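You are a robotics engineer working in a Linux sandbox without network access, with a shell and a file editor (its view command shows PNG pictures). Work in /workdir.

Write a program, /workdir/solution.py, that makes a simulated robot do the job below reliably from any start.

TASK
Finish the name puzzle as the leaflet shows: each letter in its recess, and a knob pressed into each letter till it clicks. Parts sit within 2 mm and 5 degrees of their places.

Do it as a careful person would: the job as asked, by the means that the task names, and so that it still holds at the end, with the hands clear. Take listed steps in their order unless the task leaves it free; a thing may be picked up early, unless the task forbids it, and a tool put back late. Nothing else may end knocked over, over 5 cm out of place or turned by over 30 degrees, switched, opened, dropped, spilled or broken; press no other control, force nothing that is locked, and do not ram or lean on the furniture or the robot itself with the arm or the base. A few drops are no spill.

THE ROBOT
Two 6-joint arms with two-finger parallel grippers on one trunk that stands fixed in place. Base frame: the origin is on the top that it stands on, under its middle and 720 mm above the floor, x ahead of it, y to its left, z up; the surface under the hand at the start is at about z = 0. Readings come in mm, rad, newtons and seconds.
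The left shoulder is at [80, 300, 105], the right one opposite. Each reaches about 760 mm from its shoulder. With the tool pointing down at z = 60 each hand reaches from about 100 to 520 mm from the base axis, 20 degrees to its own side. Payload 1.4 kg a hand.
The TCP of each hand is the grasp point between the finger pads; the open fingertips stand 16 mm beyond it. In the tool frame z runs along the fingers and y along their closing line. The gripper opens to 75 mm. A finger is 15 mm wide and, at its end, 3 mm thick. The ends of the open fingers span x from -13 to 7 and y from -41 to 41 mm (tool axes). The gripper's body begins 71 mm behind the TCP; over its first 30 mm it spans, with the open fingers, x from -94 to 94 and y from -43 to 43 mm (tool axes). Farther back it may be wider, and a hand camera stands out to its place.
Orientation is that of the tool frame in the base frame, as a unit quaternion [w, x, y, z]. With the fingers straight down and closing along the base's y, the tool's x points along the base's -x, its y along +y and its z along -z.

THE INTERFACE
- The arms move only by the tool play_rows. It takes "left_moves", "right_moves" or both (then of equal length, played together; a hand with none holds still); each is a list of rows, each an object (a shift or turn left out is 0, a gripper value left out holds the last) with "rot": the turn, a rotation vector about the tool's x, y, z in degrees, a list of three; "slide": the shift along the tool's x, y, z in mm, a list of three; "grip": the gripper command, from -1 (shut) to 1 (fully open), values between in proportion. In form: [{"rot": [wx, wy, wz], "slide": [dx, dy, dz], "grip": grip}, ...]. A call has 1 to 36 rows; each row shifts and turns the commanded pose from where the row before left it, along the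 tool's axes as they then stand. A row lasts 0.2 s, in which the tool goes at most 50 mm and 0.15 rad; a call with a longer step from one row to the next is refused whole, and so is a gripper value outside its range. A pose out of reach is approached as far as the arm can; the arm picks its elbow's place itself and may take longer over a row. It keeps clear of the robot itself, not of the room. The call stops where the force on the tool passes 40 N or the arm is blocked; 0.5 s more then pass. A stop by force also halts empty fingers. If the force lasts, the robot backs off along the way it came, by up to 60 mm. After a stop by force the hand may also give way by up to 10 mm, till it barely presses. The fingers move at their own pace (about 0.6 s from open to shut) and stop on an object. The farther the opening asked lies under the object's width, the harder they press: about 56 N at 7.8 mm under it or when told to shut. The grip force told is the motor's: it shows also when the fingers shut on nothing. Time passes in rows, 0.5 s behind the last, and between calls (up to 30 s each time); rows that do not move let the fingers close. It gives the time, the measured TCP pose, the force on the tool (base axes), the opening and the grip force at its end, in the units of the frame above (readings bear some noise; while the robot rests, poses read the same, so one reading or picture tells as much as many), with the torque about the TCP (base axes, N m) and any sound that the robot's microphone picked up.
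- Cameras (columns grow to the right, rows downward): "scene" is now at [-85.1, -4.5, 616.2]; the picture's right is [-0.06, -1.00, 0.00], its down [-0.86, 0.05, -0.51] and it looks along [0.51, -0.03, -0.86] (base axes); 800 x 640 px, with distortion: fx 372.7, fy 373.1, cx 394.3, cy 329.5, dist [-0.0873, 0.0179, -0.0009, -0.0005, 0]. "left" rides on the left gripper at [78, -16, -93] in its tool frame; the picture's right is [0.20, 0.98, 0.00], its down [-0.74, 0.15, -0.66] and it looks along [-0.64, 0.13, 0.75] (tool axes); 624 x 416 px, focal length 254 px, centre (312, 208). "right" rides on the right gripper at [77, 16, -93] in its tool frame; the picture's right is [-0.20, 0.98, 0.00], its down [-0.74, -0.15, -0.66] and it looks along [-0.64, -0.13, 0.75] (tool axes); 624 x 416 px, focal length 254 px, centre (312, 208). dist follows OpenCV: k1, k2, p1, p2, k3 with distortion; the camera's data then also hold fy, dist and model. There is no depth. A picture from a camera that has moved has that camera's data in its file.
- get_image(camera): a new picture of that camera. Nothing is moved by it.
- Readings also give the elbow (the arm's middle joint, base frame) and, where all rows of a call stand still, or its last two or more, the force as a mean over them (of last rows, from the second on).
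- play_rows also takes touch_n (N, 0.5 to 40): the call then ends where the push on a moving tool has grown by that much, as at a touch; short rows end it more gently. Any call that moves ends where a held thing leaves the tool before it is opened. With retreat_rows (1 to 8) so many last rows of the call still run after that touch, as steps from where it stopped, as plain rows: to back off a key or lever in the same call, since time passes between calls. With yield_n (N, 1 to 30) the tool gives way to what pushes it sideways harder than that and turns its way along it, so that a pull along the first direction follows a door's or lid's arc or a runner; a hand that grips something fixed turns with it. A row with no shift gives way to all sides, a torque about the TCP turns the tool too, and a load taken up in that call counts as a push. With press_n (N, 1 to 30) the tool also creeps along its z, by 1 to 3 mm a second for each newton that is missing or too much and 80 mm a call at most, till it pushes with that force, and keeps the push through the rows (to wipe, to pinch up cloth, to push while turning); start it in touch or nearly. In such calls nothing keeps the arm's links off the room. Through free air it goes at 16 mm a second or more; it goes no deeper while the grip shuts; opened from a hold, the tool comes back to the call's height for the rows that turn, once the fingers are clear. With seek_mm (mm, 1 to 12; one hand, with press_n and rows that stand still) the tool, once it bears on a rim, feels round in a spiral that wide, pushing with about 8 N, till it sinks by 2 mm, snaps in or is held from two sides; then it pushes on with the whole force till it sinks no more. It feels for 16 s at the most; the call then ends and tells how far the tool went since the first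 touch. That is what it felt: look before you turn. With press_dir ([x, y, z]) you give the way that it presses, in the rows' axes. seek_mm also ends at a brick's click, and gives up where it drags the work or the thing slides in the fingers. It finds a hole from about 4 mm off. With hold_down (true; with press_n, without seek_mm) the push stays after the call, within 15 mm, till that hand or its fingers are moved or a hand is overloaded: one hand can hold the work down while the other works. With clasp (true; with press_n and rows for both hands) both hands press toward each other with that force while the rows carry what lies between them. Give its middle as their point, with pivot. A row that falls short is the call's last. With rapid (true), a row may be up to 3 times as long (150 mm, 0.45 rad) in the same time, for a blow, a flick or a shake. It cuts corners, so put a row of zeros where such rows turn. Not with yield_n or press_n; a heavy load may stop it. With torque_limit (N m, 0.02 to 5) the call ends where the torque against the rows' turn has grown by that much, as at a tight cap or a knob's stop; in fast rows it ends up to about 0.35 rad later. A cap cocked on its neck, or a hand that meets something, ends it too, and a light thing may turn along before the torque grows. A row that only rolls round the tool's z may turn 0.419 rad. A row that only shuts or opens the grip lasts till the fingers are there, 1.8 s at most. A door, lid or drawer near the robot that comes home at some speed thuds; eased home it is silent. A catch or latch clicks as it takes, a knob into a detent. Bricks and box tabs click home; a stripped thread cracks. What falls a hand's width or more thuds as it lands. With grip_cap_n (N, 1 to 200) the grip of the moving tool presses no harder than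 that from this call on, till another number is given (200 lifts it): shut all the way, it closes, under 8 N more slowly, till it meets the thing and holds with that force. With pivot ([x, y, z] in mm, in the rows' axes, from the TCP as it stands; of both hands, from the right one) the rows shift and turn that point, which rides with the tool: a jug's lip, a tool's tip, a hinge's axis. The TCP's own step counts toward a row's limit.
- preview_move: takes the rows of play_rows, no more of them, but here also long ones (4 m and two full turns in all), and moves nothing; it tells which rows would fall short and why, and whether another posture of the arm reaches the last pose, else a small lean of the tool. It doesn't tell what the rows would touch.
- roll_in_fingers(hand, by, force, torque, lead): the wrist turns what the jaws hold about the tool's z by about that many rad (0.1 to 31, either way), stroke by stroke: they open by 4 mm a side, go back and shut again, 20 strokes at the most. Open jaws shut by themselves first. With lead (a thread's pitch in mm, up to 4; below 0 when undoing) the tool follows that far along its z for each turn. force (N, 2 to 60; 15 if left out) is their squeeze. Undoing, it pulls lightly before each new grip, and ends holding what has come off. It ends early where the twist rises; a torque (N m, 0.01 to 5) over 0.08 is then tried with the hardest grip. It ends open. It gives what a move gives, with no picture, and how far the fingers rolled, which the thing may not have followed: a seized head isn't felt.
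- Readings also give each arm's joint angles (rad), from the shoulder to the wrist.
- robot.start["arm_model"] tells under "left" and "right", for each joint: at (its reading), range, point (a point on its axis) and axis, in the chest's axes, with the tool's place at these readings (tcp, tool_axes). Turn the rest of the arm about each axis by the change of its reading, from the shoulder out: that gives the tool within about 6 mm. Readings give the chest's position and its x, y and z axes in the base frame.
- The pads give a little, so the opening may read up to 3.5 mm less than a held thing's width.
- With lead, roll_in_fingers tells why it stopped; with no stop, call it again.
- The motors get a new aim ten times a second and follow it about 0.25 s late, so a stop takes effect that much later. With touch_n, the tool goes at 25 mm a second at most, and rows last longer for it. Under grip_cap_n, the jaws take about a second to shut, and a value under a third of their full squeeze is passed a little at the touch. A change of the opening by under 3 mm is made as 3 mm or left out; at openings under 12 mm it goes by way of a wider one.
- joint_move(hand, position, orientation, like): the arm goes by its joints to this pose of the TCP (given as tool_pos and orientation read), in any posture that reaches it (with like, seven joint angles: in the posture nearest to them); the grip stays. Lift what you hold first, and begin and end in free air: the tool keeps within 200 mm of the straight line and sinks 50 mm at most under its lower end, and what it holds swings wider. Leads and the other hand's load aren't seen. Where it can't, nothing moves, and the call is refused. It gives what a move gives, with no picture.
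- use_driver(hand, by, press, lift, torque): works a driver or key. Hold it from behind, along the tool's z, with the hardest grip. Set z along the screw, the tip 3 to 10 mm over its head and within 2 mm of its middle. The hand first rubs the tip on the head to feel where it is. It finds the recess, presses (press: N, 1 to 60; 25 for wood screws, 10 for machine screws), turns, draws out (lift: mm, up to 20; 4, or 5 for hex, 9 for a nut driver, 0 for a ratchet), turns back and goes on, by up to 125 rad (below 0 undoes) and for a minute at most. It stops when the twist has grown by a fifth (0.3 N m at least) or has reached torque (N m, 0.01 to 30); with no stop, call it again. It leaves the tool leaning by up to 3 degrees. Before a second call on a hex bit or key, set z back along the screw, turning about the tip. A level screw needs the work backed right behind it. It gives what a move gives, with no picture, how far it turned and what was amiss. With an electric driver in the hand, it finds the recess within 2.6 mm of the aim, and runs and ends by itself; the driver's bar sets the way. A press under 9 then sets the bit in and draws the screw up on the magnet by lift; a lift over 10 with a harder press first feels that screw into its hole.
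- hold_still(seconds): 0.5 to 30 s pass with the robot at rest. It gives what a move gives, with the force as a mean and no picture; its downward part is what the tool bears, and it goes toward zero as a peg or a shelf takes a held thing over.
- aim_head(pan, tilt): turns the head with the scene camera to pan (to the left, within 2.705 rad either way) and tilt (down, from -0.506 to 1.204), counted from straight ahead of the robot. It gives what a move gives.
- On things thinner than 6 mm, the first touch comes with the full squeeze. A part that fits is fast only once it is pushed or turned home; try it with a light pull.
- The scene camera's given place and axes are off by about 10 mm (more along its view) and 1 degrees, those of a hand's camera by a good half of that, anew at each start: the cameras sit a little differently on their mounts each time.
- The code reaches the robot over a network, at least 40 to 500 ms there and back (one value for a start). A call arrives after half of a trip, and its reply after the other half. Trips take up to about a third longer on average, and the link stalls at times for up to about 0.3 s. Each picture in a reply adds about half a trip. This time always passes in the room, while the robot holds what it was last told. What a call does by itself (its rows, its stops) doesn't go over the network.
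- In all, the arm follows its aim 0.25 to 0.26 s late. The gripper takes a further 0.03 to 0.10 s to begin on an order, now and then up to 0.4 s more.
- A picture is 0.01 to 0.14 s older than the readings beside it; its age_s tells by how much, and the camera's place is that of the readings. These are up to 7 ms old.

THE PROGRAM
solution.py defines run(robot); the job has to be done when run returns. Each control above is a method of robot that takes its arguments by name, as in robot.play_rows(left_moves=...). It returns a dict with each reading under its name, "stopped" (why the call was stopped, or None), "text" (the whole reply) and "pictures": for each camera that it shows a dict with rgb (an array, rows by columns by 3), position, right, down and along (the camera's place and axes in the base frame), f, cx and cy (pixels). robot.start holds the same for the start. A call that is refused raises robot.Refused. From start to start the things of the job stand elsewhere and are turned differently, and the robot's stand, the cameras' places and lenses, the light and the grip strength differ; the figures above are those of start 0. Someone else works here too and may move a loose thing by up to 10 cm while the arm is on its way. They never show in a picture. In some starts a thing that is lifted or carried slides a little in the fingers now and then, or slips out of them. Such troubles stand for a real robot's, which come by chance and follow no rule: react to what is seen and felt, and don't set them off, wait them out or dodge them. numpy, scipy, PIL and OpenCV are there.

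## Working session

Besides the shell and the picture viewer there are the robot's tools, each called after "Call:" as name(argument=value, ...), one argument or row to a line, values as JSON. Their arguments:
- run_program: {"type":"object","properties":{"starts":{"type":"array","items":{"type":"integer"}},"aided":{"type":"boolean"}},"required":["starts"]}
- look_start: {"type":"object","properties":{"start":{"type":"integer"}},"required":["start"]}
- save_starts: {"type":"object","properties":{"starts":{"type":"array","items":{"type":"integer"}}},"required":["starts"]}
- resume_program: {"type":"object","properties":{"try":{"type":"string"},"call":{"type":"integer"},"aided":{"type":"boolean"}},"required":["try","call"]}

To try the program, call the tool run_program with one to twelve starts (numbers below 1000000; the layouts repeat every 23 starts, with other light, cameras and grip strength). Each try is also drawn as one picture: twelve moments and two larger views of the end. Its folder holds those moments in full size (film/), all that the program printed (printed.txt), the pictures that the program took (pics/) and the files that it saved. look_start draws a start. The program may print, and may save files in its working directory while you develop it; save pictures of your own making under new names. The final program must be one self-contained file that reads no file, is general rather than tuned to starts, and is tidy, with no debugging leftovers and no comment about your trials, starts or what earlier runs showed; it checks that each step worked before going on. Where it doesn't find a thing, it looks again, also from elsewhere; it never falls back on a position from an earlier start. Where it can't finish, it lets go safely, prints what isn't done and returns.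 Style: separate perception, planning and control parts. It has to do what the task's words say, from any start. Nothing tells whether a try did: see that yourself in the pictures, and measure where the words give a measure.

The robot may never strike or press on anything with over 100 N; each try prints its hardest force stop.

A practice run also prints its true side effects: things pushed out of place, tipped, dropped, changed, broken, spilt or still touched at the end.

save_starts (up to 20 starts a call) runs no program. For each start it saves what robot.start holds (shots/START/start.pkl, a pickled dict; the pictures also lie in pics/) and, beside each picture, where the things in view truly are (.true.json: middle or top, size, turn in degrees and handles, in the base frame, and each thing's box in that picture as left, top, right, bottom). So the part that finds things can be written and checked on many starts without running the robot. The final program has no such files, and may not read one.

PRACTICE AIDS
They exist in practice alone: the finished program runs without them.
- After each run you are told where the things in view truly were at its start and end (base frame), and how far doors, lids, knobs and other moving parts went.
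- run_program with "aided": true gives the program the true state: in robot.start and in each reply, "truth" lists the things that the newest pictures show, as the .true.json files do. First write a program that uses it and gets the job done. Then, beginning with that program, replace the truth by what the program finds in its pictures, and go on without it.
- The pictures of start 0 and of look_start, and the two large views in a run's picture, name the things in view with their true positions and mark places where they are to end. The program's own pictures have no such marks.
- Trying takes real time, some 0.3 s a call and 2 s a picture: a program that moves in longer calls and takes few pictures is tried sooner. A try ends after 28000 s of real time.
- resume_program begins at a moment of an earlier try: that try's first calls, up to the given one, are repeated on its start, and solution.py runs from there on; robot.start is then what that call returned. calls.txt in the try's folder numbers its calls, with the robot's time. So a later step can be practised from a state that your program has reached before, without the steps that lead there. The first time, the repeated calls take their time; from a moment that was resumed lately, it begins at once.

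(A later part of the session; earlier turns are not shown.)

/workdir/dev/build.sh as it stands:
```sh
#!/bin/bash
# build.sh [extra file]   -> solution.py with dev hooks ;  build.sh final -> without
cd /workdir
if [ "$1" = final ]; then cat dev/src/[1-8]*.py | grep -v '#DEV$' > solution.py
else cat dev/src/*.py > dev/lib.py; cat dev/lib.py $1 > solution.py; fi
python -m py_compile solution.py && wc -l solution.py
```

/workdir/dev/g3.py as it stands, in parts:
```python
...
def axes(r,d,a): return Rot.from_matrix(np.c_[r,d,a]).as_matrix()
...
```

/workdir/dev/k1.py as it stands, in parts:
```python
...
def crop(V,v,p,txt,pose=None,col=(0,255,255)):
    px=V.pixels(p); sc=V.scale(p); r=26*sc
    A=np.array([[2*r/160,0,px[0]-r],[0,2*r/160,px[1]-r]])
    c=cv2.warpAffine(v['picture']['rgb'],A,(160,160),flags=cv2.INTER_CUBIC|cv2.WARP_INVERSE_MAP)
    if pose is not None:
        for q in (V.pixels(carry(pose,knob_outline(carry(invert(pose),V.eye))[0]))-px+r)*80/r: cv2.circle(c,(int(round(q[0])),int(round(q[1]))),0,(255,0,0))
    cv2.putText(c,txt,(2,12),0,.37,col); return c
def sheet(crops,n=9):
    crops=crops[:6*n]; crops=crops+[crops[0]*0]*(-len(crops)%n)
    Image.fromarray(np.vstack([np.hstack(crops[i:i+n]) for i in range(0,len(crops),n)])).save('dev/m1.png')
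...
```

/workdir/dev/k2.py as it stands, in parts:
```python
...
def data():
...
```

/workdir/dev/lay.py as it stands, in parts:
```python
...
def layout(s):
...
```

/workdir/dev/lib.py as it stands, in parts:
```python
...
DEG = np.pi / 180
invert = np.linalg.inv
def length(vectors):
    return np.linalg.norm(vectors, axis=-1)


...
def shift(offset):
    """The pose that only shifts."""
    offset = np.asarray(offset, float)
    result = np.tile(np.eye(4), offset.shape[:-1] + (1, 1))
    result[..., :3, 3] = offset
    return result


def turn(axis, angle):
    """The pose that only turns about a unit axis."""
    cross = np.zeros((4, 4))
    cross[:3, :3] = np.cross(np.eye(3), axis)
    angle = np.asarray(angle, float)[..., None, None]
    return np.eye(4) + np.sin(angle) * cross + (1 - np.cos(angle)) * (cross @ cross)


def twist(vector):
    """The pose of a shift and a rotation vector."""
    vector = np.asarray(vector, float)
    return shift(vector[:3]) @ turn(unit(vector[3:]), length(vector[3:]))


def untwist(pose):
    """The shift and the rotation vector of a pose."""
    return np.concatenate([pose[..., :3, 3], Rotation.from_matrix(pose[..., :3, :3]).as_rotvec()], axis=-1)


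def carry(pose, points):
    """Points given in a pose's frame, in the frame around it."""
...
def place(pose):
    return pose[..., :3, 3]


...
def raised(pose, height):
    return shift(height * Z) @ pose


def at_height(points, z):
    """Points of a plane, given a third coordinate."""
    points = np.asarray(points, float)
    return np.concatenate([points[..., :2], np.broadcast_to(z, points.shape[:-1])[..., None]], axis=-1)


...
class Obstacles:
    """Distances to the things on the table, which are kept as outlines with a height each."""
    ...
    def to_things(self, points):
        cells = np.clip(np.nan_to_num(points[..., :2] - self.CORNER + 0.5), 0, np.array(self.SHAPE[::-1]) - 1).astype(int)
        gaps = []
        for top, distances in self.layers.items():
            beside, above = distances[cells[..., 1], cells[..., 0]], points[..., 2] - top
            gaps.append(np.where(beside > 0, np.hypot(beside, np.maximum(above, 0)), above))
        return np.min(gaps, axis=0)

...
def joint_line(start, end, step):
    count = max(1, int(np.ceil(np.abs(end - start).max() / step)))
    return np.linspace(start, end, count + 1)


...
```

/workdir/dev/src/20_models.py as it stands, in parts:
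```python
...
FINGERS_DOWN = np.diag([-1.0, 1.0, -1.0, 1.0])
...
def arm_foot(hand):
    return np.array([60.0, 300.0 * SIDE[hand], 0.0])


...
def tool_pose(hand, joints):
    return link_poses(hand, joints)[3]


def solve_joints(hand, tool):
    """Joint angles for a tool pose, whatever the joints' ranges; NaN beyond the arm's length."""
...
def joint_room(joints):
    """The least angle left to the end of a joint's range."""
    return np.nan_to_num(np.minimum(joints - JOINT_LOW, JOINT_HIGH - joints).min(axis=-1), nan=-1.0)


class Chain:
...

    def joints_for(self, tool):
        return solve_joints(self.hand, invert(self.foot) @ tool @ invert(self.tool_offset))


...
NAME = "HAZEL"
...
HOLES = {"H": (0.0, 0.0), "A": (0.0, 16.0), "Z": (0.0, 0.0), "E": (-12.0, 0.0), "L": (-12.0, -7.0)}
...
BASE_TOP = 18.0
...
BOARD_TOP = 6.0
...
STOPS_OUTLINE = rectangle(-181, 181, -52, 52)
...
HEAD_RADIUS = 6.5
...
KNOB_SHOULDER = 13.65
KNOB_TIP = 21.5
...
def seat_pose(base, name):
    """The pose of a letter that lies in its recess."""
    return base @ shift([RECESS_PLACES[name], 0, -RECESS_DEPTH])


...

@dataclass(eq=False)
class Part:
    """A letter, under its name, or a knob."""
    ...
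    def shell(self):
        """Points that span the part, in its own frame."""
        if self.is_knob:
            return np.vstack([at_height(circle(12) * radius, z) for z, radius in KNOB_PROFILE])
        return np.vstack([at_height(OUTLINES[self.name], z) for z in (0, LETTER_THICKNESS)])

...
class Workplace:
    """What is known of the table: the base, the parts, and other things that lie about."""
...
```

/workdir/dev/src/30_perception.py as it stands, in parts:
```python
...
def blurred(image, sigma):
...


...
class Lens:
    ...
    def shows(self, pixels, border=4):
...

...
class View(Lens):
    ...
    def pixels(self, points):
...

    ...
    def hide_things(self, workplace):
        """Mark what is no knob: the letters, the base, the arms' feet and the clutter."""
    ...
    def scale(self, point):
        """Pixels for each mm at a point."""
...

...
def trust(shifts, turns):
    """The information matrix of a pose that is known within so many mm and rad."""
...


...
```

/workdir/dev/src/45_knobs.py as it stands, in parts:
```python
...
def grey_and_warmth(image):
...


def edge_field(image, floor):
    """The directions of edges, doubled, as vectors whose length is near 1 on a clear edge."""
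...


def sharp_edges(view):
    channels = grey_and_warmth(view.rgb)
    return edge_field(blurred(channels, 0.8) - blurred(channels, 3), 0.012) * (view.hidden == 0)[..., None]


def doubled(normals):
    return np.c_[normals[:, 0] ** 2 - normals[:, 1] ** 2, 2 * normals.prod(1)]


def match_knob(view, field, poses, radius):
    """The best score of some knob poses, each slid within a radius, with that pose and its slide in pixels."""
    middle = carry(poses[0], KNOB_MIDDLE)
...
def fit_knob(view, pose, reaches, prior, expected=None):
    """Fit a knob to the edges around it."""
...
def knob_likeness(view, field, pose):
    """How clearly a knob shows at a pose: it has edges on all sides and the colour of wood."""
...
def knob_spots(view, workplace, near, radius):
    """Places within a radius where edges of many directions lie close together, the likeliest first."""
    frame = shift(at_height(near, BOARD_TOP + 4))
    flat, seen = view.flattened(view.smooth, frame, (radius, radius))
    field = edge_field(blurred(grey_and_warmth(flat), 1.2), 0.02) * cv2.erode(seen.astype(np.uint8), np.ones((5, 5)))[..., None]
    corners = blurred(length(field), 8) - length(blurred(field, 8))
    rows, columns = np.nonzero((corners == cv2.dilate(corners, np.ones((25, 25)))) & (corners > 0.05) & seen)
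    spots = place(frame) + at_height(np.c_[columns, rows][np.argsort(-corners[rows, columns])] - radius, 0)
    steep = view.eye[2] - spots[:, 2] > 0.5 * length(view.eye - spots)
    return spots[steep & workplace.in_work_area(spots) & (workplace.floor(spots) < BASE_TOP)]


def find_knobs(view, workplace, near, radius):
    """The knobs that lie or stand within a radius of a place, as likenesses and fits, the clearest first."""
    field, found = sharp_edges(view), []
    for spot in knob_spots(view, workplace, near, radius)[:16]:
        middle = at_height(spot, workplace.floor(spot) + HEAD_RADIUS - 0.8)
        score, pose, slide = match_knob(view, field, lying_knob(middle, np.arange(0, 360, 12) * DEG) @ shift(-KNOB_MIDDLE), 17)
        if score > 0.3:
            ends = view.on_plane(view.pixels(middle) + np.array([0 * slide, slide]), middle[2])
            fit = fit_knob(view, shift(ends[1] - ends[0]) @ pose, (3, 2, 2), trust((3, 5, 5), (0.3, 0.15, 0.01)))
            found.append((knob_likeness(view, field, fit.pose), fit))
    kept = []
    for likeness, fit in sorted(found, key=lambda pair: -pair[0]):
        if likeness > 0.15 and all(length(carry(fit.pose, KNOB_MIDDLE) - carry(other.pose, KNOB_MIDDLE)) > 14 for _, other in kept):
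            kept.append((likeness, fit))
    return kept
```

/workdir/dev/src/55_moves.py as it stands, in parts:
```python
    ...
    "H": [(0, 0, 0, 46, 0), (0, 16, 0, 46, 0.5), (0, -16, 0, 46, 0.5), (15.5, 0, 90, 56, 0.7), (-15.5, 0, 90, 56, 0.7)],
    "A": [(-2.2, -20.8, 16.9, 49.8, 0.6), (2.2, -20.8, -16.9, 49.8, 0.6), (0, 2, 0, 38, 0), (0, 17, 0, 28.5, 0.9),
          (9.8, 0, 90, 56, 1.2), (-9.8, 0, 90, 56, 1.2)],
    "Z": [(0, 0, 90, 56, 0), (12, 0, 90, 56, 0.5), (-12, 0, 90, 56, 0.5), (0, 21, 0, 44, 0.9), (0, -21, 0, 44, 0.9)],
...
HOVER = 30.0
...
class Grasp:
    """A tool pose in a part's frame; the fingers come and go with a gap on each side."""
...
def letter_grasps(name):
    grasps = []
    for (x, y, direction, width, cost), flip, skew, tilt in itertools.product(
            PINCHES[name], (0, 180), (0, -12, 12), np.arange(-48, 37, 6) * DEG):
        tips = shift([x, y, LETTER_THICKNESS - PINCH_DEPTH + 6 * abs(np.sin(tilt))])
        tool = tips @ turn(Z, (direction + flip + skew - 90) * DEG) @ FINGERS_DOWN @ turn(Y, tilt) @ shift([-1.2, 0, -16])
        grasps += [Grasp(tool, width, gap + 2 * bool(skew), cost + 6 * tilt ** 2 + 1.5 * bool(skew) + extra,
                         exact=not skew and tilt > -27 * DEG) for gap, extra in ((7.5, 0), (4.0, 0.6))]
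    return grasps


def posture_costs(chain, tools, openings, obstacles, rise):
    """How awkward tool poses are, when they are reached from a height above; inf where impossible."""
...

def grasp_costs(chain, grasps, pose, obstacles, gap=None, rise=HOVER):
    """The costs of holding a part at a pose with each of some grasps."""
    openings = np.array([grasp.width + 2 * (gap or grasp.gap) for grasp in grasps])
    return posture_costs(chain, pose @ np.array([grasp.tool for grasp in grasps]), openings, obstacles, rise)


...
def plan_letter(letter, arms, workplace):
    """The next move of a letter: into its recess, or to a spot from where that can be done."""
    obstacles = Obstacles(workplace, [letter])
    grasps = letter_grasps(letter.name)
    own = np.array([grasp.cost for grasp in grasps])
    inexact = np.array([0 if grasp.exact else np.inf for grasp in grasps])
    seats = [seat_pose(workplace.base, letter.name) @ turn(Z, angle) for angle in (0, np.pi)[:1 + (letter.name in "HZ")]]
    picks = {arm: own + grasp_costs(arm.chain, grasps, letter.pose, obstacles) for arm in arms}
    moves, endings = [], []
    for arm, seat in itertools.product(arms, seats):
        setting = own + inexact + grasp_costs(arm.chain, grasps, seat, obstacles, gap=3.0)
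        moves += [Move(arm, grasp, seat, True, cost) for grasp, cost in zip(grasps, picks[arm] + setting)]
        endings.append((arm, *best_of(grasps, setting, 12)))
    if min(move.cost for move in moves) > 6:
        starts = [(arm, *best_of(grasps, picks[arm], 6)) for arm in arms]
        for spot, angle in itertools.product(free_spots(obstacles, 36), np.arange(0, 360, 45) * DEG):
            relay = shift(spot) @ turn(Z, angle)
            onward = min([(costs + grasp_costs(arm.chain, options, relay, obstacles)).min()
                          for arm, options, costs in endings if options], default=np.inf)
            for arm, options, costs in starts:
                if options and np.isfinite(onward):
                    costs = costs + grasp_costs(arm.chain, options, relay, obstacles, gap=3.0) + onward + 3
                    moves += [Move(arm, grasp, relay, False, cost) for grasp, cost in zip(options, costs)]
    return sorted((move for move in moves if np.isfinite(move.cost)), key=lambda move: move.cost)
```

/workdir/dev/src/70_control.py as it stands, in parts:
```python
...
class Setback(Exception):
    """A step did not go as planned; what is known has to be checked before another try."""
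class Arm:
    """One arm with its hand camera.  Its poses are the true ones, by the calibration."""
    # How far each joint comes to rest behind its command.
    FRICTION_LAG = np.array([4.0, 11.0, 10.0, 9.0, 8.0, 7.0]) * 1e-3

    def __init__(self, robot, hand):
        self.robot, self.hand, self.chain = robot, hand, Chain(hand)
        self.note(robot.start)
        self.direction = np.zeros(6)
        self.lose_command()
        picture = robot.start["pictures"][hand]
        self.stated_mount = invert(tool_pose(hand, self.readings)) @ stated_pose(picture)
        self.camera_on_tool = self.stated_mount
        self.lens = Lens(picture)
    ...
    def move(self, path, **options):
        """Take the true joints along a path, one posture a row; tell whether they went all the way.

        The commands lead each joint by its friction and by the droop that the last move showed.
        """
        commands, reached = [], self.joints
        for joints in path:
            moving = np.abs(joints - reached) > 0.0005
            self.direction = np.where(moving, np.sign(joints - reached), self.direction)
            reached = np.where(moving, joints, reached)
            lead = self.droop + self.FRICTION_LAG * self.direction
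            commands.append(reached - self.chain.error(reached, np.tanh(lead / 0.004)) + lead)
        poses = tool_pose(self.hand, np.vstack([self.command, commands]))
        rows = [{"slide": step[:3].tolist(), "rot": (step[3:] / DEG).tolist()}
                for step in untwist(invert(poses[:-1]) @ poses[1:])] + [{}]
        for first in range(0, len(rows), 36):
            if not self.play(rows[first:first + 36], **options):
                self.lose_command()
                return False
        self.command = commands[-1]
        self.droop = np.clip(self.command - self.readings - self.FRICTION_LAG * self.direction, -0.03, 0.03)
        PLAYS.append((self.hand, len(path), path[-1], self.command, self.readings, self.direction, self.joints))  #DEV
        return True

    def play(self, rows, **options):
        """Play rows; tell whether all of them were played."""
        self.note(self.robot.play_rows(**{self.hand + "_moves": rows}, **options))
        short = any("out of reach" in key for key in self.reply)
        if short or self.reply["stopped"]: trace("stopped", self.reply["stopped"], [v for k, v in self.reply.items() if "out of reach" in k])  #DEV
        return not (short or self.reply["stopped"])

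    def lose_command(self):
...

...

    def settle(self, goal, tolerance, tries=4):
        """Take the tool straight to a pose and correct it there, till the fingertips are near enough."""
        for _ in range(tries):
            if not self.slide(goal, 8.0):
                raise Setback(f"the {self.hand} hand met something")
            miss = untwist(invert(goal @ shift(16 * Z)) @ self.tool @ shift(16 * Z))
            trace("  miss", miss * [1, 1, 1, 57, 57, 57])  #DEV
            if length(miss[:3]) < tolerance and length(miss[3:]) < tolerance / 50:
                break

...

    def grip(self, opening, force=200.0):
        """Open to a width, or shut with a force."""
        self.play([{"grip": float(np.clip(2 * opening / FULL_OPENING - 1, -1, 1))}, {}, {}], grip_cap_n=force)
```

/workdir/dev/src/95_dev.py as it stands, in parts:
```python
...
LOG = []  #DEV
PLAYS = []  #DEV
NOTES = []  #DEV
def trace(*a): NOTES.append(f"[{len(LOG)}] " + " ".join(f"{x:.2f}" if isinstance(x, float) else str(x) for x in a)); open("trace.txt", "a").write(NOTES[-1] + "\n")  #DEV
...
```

View /workdir/dev/m1.png

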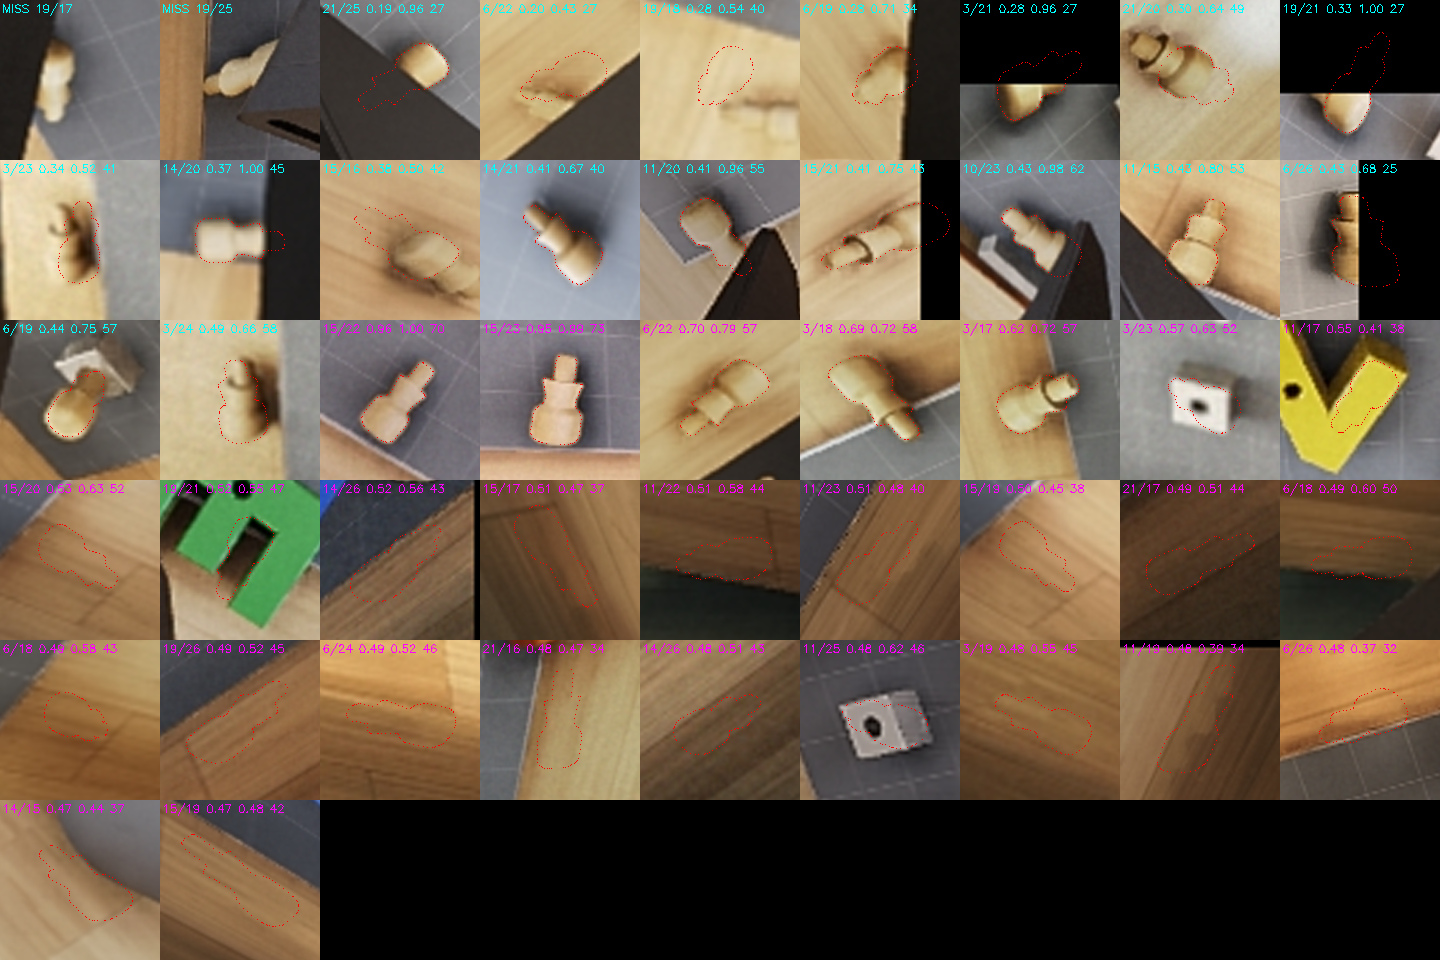

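```bash
cd /workdir; python - <<'EOF'
p='dev/src/45_knobs.py'; s=open(p).read()
a=s.index('def sharp_edges'); b=s.index('def doubled')
s=s[:a]+'''def sharp_edges(view):
    """The field of sharp edges, less the even grain of the wood."""
    channels = grey_and_warmth(view.rgb)
    field = edge_field(blurred(channels, 0.8) - blurred(channels, 3), PAR['eps']) * (view.hidden == 0)[..., None]
    return field - PAR['k'] * blurred(field, PAR['s'])


PAR = dict(eps=0.012, k=1, s=8)


'''+s[b:]
open(p,'w').write(s)
EOF
dev/build.sh; cat > dev/k4.py <<'EOF'
from k2 import *
C=[]
for s,i,v,V,W,K,P in data():
    if s in (10,9): continue
    W0=layout(s); M=W.base@invert(W0.base)
    W.letters={n:Part(n,M@l.pose) for n,l in W0.letters.items()}; W.clutter=[carry(M,at_height(c,0))[:,:2] for c in W0.clutter]
    V.hide_things(W)
    for lk,f in find_knobs(V,W,V.eye,300):
        c=carry(f.pose,7.5*Z); dd=length(P-c); j=dd.argmin(); px=V.pixels(carry(f.pose,Part('knob',0).shell()))
        if V.shows(px).mean()>.9: C.append((s,i,V,v,f,dd[j]<14,K[j]['centre'][2]<12,c))
res={}
for par in [dict(eps=e,k=k,s=s) for e in (.012,.02,.03) for k,s in ((1,8),(1.5,10))]:
    PAR.update(par); F={}; sc=[]
    for s,i,V,v,f,t,w,c in C:
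        if (s,i) not in F: F={(s,i):sharp_edges(V)}
        sc.append(knob_likeness(V,F[s,i],f.pose))
    sc=np.array(sc); t=np.array([c[5] for c in C]); w=np.array([c[6] for c in C])
    print(par,'\n wood',np.sort(sc[t&w]),'\n board',np.sort(sc[t&~w])[:8],'\n fp',np.sort(sc[~t])[::-1][:25]); res[tuple(par.values())]=sc
sc=res[.02,1,8]; o=np.argsort(-sc)
f=lambda k,col:crop(C[k][2],C[k][3],C[k][7],f'{C[k][0]}/{C[k][1]} {sc[k]:.2f} {C[k][4].support:.2f}',C[k][4].pose,col)
sheet([f(k,(0,255,255)) for k in o[::-1] if C[k][5]][:18]+[f(k,(255,0,255)) for k in o if not C[k][5]][:18])
EOF
python dev/k4.py
```

```text
1525 solution.py
{'eps': 0.012, 'k': 1, 's': 8} 
 wood [0.26 0.3  0.3  0.41 0.52 0.53 0.53 0.54 0.56 0.56 0.57 0.6  0.62 0.63 0.64 0.68 0.68 0.71 0.72 0.73] 
 board [0.27 0.46 0.51 0.51 0.52 0.54 0.58 0.61] 
 fp [0.92 0.91 0.66 0.66 0.65 0.63 0.46 0.44 0.44 0.43 0.43 0.42 0.41 0.41 0.4  0.4  0.4  0.39 0.39 0.38 0.37 0.37 0.37 0.37 0.37]
{'eps': 0.012, 'k': 1.5, 's': 10} 
 wood [0.23 0.26 0.3  0.38 0.49 0.5  0.5  0.51 0.53 0.56 0.59 0.59 0.61 0.63 0.64 0.66 0.67 0.68 0.69 0.72] 
 board [0.26 0.46 0.5  0.51 0.52 0.52 0.55 0.59] 
 fp [0.9  0.89 0.66 0.65 0.65 0.63 0.46 0.44 0.44 0.44 0.43 0.42 0.41 0.41 0.4  0.39 0.38 0.38 0.37 0.37 0.37 0.37 0.37 0.37 0.37]
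{'eps': 0.02, 'k': 1, 's': 8} 
 wood [0.24 0.26 0.26 0.38 0.48 0.5  0.51 0.52 0.53 0.53 0.55 0.58 0.61 0.62 0.62 0.67 0.68 0.7  0.7  0.73] 
 board [0.27 0.45 0.47 0.49 0.5  0.54 0.58 0.61] 
 fp [0.92 0.91 0.65 0.65 0.64 0.62 0.46 0.44 0.43 0.39 0.39 0.38 0.38 0.37 0.36 0.36 0.36 0.36 0.35 0.34 0.34 0.34 0.34 0.34 0.33]
{'eps': 0.02, 'k': 1.5, 's': 10} 
 wood [0.23 0.23 0.24 0.36 0.47 0.48 0.49 0.5  0.5  0.53 0.54 0.59 0.6  0.62 0.62 0.65 0.67 0.68 0.68 0.72] 
 board [0.26 0.45 0.48 0.49 0.49 0.52 0.56 0.59] 
 fp [0.9  0.9  0.65 0.65 0.63 0.62 0.44 0.44 0.42 0.41 0.41 0.39 0.38 0.36 0.36 0.36 0.36 0.35 0.34 0.34 0.34 0.34 0.34 0.33 0.33]
{'eps': 0.03, 'k': 1, 's': 8} 
 wood [0.19 0.21 0.25 0.34 0.43 0.44 0.46 0.47 0.5  0.51 0.53 0.56 0.59 0.6  0.6  0.64 0.65 0.67 0.67 0.71] 
 board [0.26 0.42 0.44 0.47 0.48 0.53 0.58 0.6 ] 
 fp [0.92 0.91 0.65 0.63 0.61 0.59 0.45 0.43 0.43 0.38 0.37 0.35 0.35 0.35 0.34 0.34 0.33 0.33 0.32 0.32 0.31 0.31 0.31 0.31 0.31]
{'eps': 0.03, 'k': 1.5, 's': 10} 
 wood [0.19 0.19 0.23 0.32 0.41 0.43 0.44 0.47 0.49 0.49 0.5  0.57 0.57 0.59 0.6  0.62 0.63 0.66 0.67 0.7 ] 
 board [0.25 0.42 0.44 0.47 0.47 0.51 0.56 0.59] 
 fp [0.9  0.89 0.65 0.63 0.61 0.6  0.44 0.43 0.42 0.4  0.36 0.35 0.35 0.34 0.34 0.34 0.33 0.33 0.33 0.32 0.32 0.32 0.31 0.31 0.31]
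```

View /workdir/dev/m1.png

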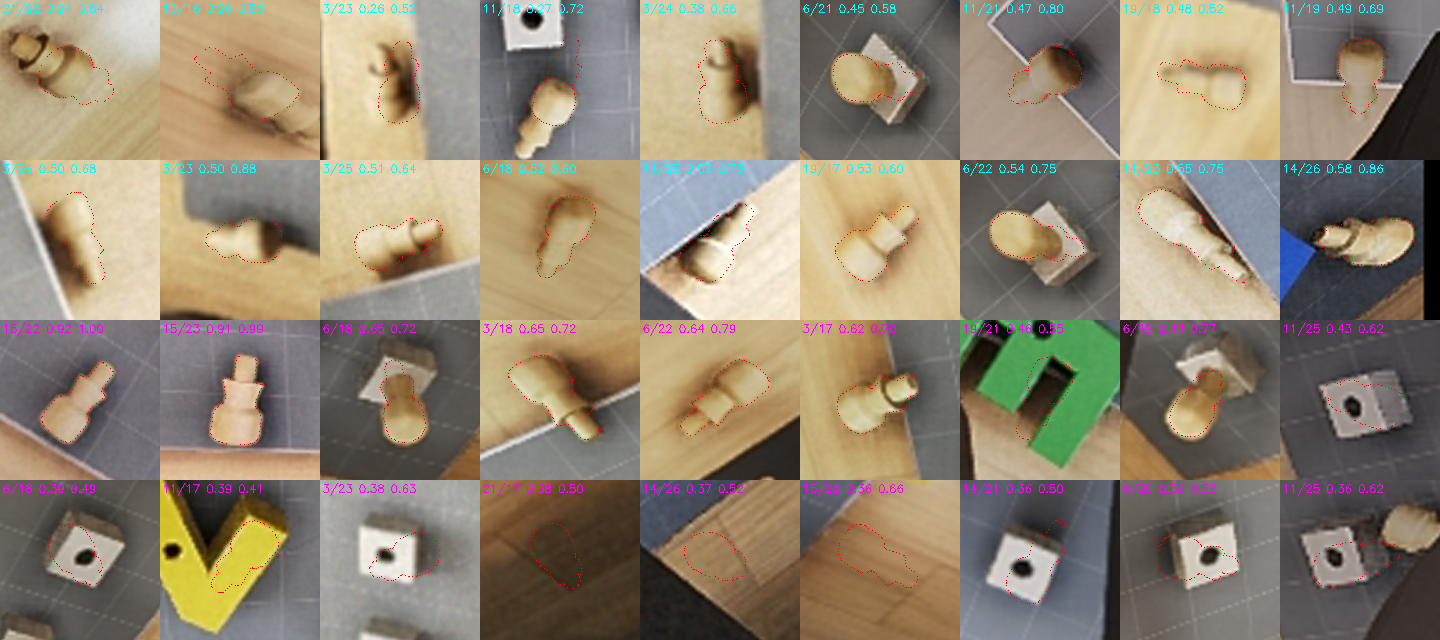

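```bash
cd /workdir; python - <<'EOF'
p='dev/src/45_knobs.py'; s=open(p).read()
s=s.replace("PAR['eps']","0.02").replace("PAR['k'] * blurred(field, PAR['s'])","blurred(field, 8)").replace("\n\nPAR = dict(eps=0.012, k=1, s=8)\n","")
s=s.replace("if likeness > 0.15 and","if likeness > 0.36 and")
s+='''def find_held_knob(view, tool, expected, swings):
    """The fit of a knob between the fingers, which may have swung about their closing line; or None."""
    field = sharp_edges(view)
    poses = tool @ shift(place(expected)) @ turn(Y, swing_of(expected) + swings)
    _, pose, slide = match_knob(view, field, poses, 5)
    pose = shift(view.pose[:3, :2] @ slide / view.scale(place(pose))) @ pose
    centred = tool @ shift(place(expected) * [1, 0, 1]) @ turn(Y, swing_of(invert(tool) @ pose))
    fit = fit_knob(view, pose, (3, 2, 2, 2), trust((1.5, 0.7, 1.5), (0.02, 0.3, 0.01)), centred)
    fit.likeness = knob_likeness(view, field, fit.pose)  #DEV
    return fit


'''
open(p,'w').write(s)
p='dev/src/20_models.py'; s=open(p).read()
s=s.replace('''@dataclass(eq=False)
class Part:''','''def swing_of(held):
    """How far a held knob's peg points from the tool's z toward its x."""
    return np.arctan2(held[..., 0, 2], held[..., 2, 2])


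@dataclass(eq=False)
class Part:''')
s=s.replace('''    def joints_for(self, tool):''','''    def jacobian(self, joints, point):
        """How a point of the tool moves with each joint, one row for each."""
        places = carry(self.tool(joints + np.vstack([np.zeros(6), 1e-5 * np.eye(6)])), point)
        return (places[1:] - places[0]) / 1e-5

    def joints_for(self, tool):''')
open(p,'w').write(s)

p='dev/src/55_moves.py'; s=open(p).read()
s=s.replace("""(0, 2, 0, 38, 0), (0, 17, 0, 28.5, 0.9),
          (9.8, 0, 90, 56, 1.2), (-9.8, 0, 90, 56, 1.2)]""","""(9.8, 0, 90, 56, 0.6), (-9.8, 0, 90, 56, 0.6)]""")
s=s.replace("cost + 6 * tilt ** 2 + 1.5","cost + 5 * (tilt - 0.2) ** 2 + 1.5").replace("tilt > -27 * DEG","tilt > -15 * DEG")
s=s.replace("setting = own + inexact + grasp_costs(arm.chain, grasps, seat, obstacles, gap=3.0)","setting = own + inexact + grasp_costs(arm.chain, grasps, seat, obstacles, gap=3.0) + strain(arm, place(seat))")
s=s.replace('''def grasp_costs(''','''def strain(arm, point):
    """The cost of fine work far from an arm's foot, where the arm gives most."""
    return max(length((point - arm_foot(arm.hand))[:2]) - 380, 0) ** 2 / 50 ** 2


def grasp_costs(''')
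s+='''# The knob's head goes between the pads.  A knob that was picked up lying is swung into line with
# the fingers: in a light grip, its tip is pushed against one of the stops around the base.
HEAD_ON_PAD = np.array([0.5, 0.0, 11.5])
GOOD_SWING = 8 * DEG
SWING_SLACK = 11 * DEG


def knob_grasps(knob):
    """Ways to take a knob by its head, whether it lies or stands."""
    axis = knob.pose[:3, 2]
    if axis[2] < -0.8:
        yaws, tilts = np.arange(0, 360, 15) * DEG, np.arange(-18, 1, 6) * DEG
    else:
        yaws, tilts = np.arctan2(axis[1], axis[0]) + np.array([0, np.pi]), np.arange(-42, 31, 6) * DEG
    grasps = []
    for yaw, tilt, (gap, extra) in itertools.product(yaws, tilts, ((7.0, 0), (3.5, 0.8))):
        pad = HEAD_ON_PAD + [-7 * np.sin(tilt), 0, 2 * abs(np.sin(tilt))]
        tool = invert(knob.pose) @ shift(place(knob.pose)) @ turn(Z, yaw) @ FINGERS_DOWN @ turn(Y, tilt) @ shift(-pad)
        grasps.append(Grasp(tool, 2 * HEAD_RADIUS, gap, extra + 4 * tilt ** 2 + abs(swing_of(invert(tool)) - GOOD_SWING)))
    return grasps


def stop_faces(base):
    """Frames on the stops' outer faces, a little over the board, with x into the stop."""
    (end, side), height = STOPS_OUTLINE[2], BOARD_TOP + 4 - BASE_TOP
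    faces = [(-end, v, 0) for v in (-22, 0, 22)] + [(u, -side, 90) for u in range(-140, 141, 20)]
    return np.array([base @ turn(Z, half) @ shift([u, v, height]) @ turn(Z, angle * DEG)
                     for u, v, angle in faces for half in (0, np.pi)])


def pivot_path(face, held, shares):
    """Tool poses that swing a held knob about its tip, which rests against a stop's face."""
    excess = swing_of(held) - GOOD_SWING
    leans = np.clip(excess, -50 * DEG, 50 * DEG) * (1 - shares)
    tips = shift(np.outer(1.2 * np.abs(np.sin(leans)) - 2.7, X)) @ turn(Z, np.pi * (excess > 0)) @ FINGERS_DOWN
    return face @ (tips @ turn(Y, leans) @ shift(-KNOB_TIP * Z) @ turn(Y, excess * (shares - 1) - GOOD_SWING) @ shift(-place(held)))


def plan_pivot(arm, held, obstacles):
    """The cost of the best face for swinging a held knob, and that face."""
    faces = stop_faces(obstacles.workplace.base)
    tools = pivot_path(faces[:, None], held, np.array([0, 0.5, 1]))
    costs = posture_costs(arm.chain, tools.reshape(-1, 4, 4), np.full(3 * len(faces), 13.0), obstacles, 20).reshape(-1, 3)
    crowded = obstacles.to_things(carry(faces, [(-16, 0, -3), (-28, 0, -3)])).min(axis=1) < 12
    costs = costs.mean(axis=1) + [strain(arm, spot) / 2 for spot in place(faces)] + np.where(crowded, np.inf, 0)
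    return costs.min(), faces[costs.argmin()]


def plan_insertion(arm, held, mouth, obstacles):
    """The cost of the best tool pose that has a held knob pressed into a hole, and that pose."""
    knobs = mouth @ turn(Z, np.arange(0, 360, 10) * DEG) @ FINGERS_DOWN @ shift(-KNOB_SHOULDER * Z)
    tools = knobs @ invert(held)
    costs = posture_costs(arm.chain, tools, np.full(len(tools), 24.0), obstacles, HOVER) + strain(arm, place(mouth))
    return costs.min(), tools[costs.argmin()]


'''
open(p,'w').write(s)

p='dev/src/70_control.py'; s=open(p).read()
a=s.index("        poses = tool_pose(self.hand, np.vstack([self.command, commands]))"); b=s.index("    def play(")
s=s[:a]+'''        if not self.send(commands + commands[-1:], **options):
            return False
        self.droop = np.clip(self.command - self.readings - self.FRICTION_LAG * self.direction, -0.03, 0.03)
        return True

    def send(self, commands, **options):
        """Give the joints commands, one a row; tell whether all of them were played."""
        poses = tool_pose(self.hand, np.vstack([self.command, commands]))
        rows = [{"slide": step[:3].tolist(), "rot": (step[3:] / DEG).tolist()} for step in untwist(invert(poses[:-1]) @ poses[1:])]
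        for first in range(0, len(rows), 36):
            if not self.play(rows[first:first + 36], **options):
                self.lose_command()
                return False
        self.command = commands[-1]
        trace_play(self, len(rows))  #DEV
        return True

'''+s[b:]
a=s.index("    def settle("); b=s.index("    def grip(")
s=s[:a]+'''    def miss(self, goal, point):
        """How far a point of the tool is from where a goal pose has it, in the base's axes."""
        return carry(goal, point) - carry(self.tool, point)

    def steer(self, aim, point, onward=None):
        """One step of a slow loop that draws the tool to an aim, and moves it on to the next one."""
        frame = shift(point)
        miss = untwist(invert(self.tool @ frame) @ aim @ frame)
        step = frame @ twist(np.r_[np.clip(0.7 * miss[:3], -2.5, 2.5), np.clip(0.5 * miss[3:], -0.01, 0.01)]) @ invert(frame)
        if onward is not None:
            step = step @ invert(aim) @ onward
        command = solve_joints(self.hand, tool_pose(self.hand, self.command) @ step)
        if joint_room(command) < 0 or not self.send(joint_line(self.command, command, 0.05)[1:]):
            raise Setback(f"the {self.hand} hand could not follow")

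    def lower(self, goal, point, tolerance, step=1.0):
        """Come down on a pose from above, going on only while in line with it; tell the height left."""
        height = -self.miss(goal, point)[2]
        for _ in range(int(height / step) + 14):
            miss = self.miss(goal, point)
            trace("   lower", height, miss, untwist(invert(self.tool) @ goal)[3:] / DEG)  #DEV
            if length(miss[:2]) < tolerance + max(height - 6, 0) / 6:
                if -miss[2] < 0.6 or -miss[2] > height + 3:
                    break
                height = max(height - step, -3.0)
            self.steer(raised(goal, height), point)
        return -self.miss(goal, point)[2]

    def push(self, force, point):
        """Add to the downward force at a point of the tool, by the lead that each joint needs for it."""
        lead = -force * self.chain.jacobian(self.joints, point)[:, 2] / self.STIFFNESS
        return self.send(joint_line(self.command, self.command + lead, 0.01)[1:])

'''+s[b:]
s=s.replace("    FRICTION_LAG = np.array([4.0, 11.0, 10.0, 9.0, 8.0, 7.0]) * 1e-3\n","    FRICTION_LAG = np.array([4.0, 11.0, 10.0, 9.0, 8.0, 7.0]) * 1e-3\n    STIFFNESS = np.array([80.0, 80.0, 80.0, 15.0, 12.0, 12.0]) * 1e3\n")
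open(p,'w').write(s)
open('dev/src/95_dev.py','a').write('''def trace_play(a, n): PLAYS.append(dict(hand=a.hand, n=n, cmd=a.command, q=a.readings, tool=a.tool, f=a.reply[a.hand + "_contact_force"], t=a.reply[a.hand + "_wrist_torque"], time=a.reply["time_s"], note=len(NOTES)))  #DEV
def D(p): return untwist(p) * [1, 1, 1, 57.3, 57.3, 57.3]  #DEV
''')
EOF
dev/build.sh; cat > dev/k5.py <<'EOF'
from lay import *
for yb in (-50,50,150,250):
    W=Workplace(shift([295,yb,18])@turn(Z,-np.pi/2)); W.letters={n:Part(n,seat_pose(W.base,n)) for n in NAME}; O=Obstacles(W)
    for a in arms:
        o=f'{yb} {a.hand}: '
        for ph in (100,83,60,35,-15,-60,-83,-100):
            c,f=plan_pivot(a,shift(HEAD_ON_PAD)@turn(Y,ph*DEG),O); l=place(invert(W.base)@f); o+=f' {ph}:{c:.1f}({l[0]:.0f},{l[1]:.0f})'
        o+='\n      '
        for n in NAME:
            o+=f' {n}:'+'/'.join(f'{plan_insertion(a,shift(HEAD_ON_PAD)@turn(Y,ph*DEG),W.letters[n].pose@shift([*HOLES[n],15]),O)[0]:.1f}' for ph in (-3,8,19))
        print(o)
EOF
python dev/k5.py; python dev/lay.py
```

```text
1629 solution.py
-50 left:  100:inf(-181,-22) 83:inf(-181,-22) 60:0.7(0,-52) 35:0.7(0,-52) -15:0.0(-181,-22) -60:0.1(-181,-22) -83:inf(-181,-22) -100:inf(-181,-22)
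       H:0.1/0.1/0.1 A:0.2/0.2/0.2 Z:1.2/1.0/1.0 E:4.2/4.0/3.4 L:inf/inf/inf
-50 right:  100:inf(-181,-22) 83:inf(-181,-22) 60:0.1(181,0) 35:0.1(181,0) -15:0.0(100,-52) -60:0.1(181,-22) -83:inf(-181,-22) -100:inf(-181,-22)
       H:2.2/2.0/1.8 A:0.4/0.4/0.4 Z:0.1/0.1/0.1 E:0.1/0.1/0.1 L:0.1/0.1/0.1
50 left:  100:inf(-181,-22) 83:inf(-181,-22) 60:0.1(-181,0) 35:0.1(-181,0) -15:0.0(-100,-52) -60:0.1(-181,0) -83:inf(-181,-22) -100:inf(-181,-22)
       H:0.1/0.1/0.1 A:0.1/0.2/0.2 Z:0.1/0.1/0.1 E:0.2/0.1/0.1 L:1.5/1.4/1.3
50 right:  100:inf(-181,-22) 83:inf(-181,-22) 60:0.7(0,-52) 35:0.7(0,-52) -15:0.0(181,-22) -60:0.1(181,-22) -83:inf(-181,-22) -100:inf(-181,-22)
       H:inf/inf/inf A:inf/inf/4.4 Z:0.9/0.7/0.7 E:0.2/0.1/0.1 L:0.1/0.1/0.1
150 left:  100:inf(-181,-22) 83:0.1(-181,-22) 60:0.0(-181,-22) 35:0.0(-181,-22) -15:0.0(0,-52) -60:0.1(-181,-22) -83:inf(-181,-22) -100:inf(-181,-22)
       H:0.1/0.1/0.1 A:0.1/0.2/0.2 Z:0.1/0.1/0.1 E:0.1/0.1/0.1 L:0.1/0.1/0.1
150 right:  100:inf(-181,-22) 83:inf(-181,-22) 60:0.7(100,-52) 35:0.7(100,-52) -15:0.0(181,-22) -60:0.1(140,-52) -83:inf(-181,-22) -100:inf(-181,-22)
       H:inf/inf/inf A:inf/inf/inf Z:inf/inf/6.2 E:3.1/2.8/2.6 L:0.4/0.3/0.3
250 left:  100:inf(-181,-22) 83:0.1(181,-22) 60:0.0(181,-22) 35:0.0(181,-22) -15:0.0(100,-52) -60:0.1(100,-52) -83:inf(-181,-22) -100:inf(-181,-22)
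       H:0.1/0.1/0.1 A:0.2/0.2/0.3 Z:0.1/0.1/0.1 E:0.1/0.1/0.1 L:0.1/0.1/0.1
250 right:  100:inf(-181,-22) 83:inf(-181,-22) 60:1.4(140,-52) 35:1.4(140,-52) -15:0.5(181,-22) -60:inf(-181,-22) -83:inf(-181,-22) -100:inf(-181,-22)
       H:inf/inf/inf A:inf/inf/inf Z:inf/inf/inf E:inf/inf/inf L:5.6/inf/4.8
0:  H:r4.0/6 A:r2.5/0 Z:l2.1/0 E:r0.7/6 L:l5.1/24> L:r1.3/6 2.0s
1:  H:r3.6/12 A:r1.8/12 Z:l3.6/0 E:r0.6/12 L:l9.6/42> L:r1.1/6 2.1s
2:  H:l2.0/6 A:r5.1/12> A:l1.8/12 Z:l0.6/12 E:r8.1/24> E:l0.7/6 L:l7.5/30> L:l1.2/6 3.4s
3:  H:r5.4/12> H:l1.9/6 A:r5.1/12> A:l1.8/12 Z:l2.9/0 E:l2.2/12 L:l4.7/12 2.3s
4:  H:r2.9/18 A:r2.5/0 Z:l3.6/12 E:r3.3/30 L:l7.0/24> L:r1.4/12 2.0s
5:  H:r10.2/42> H:l1.9/6 A:r5.3/12 Z:l2.7/12 E:r1.0/6 L:l7.5/12> L:r1.1/6 2.9s
6:  H:l2.0/6 A:r5.0/12> A:l1.8/12 Z:l2.4/12 E:r6.1/24> E:l0.7/12 L:l5.3/18> L:l1.3/6 3.2s
7:  H:r9.7/36> H:l1.9/6 Z:l3.5/12 E:r2.5/12 L:l9.2/36> L:r1.1/12 2.5s
8:  H:r4.6/12> H:l1.9/6 A:l2.3/0 Z:l0.8/6 E:r1.6/12 L:l7.8/18> L:r1.1/6 2.8s
9:  H:l2.0/6 A:l2.0/12 Z:l0.6/12 E:r5.7/30> E:l0.8/6 L:l4.2/0 2.0s
10:  H:r5.3/6> H:l1.9/6 A:l2.2/6 Z:l0.9/6 E:r2.6/24 L:l4.9/6 2.0s
11:  H:r5.8/18> H:l2.0/6 A:r2.0/12 Z:r2.1/18 E:r5.4/18> E:r0.7/6 L:l6.8/24> L:r1.4/6 3.5s
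12:  H:l1.9/6 A:l2.5/0 Z:l0.5/12 E:l1.0/6 L:l6.9/30> L:l1.0/12 2.0s
13:  H:r6.9/18> H:l1.9/6 A:r5.5/12 Z:l1.0/6 E:r1.1/6 L:l5.9/0 2.1s
14:  H:r5.2/6> H:l1.9/6 A:l3.0/6 Z:l3.3/12 E:r0.8/6 L:l4.3/24 2.1s
15:  H:r2.7/18 A:r1.8/12 Z:l3.1/6 E:r2.0/18 L:l5.6/6> L:r1.0/12 2.0s
16:  H:r2.7/18 A:r7.8/30> A:r1.9/12 Z:l3.4/6 E:r0.6/6 L:l9.4/30> L:r1.4/12 2.3s
17:  H:r7.8/24> H:l2.0/6 A:r6.7/24> A:r1.8/12 Z:l2.1/0 E:r1.0/18 L:l9.2/30> L:r1.4/6 3.3s
18:  H:l2.3/6 A:r5.7/18> A:l1.8/6 E:r2.9/24 L:l6.6/12> L:r1.1/6 2.3s
19:  H:r2.8/18 A:r2.6/18 Z:r1.6/0 L:l10.0/42> L:r1.0/12 1.6s
20:  H:r6.6/24> H:l1.9/6 A:l1.9/12 Z:l0.7/12 E:l3.0/6 L:l4.2/0 1.8s
21:  H:l3.5/18 A:l1.9/6 Z:l0.6/12 E:l2.3/24 L:l7.2/30> L:l1.5/0 1.9s
22:  H:r3.4/12 A:r5.4/12> A:r1.9/12 Z:l2.1/0 E:r0.6/6 L:l5.7/18> L:r1.1/12 2.6s
```

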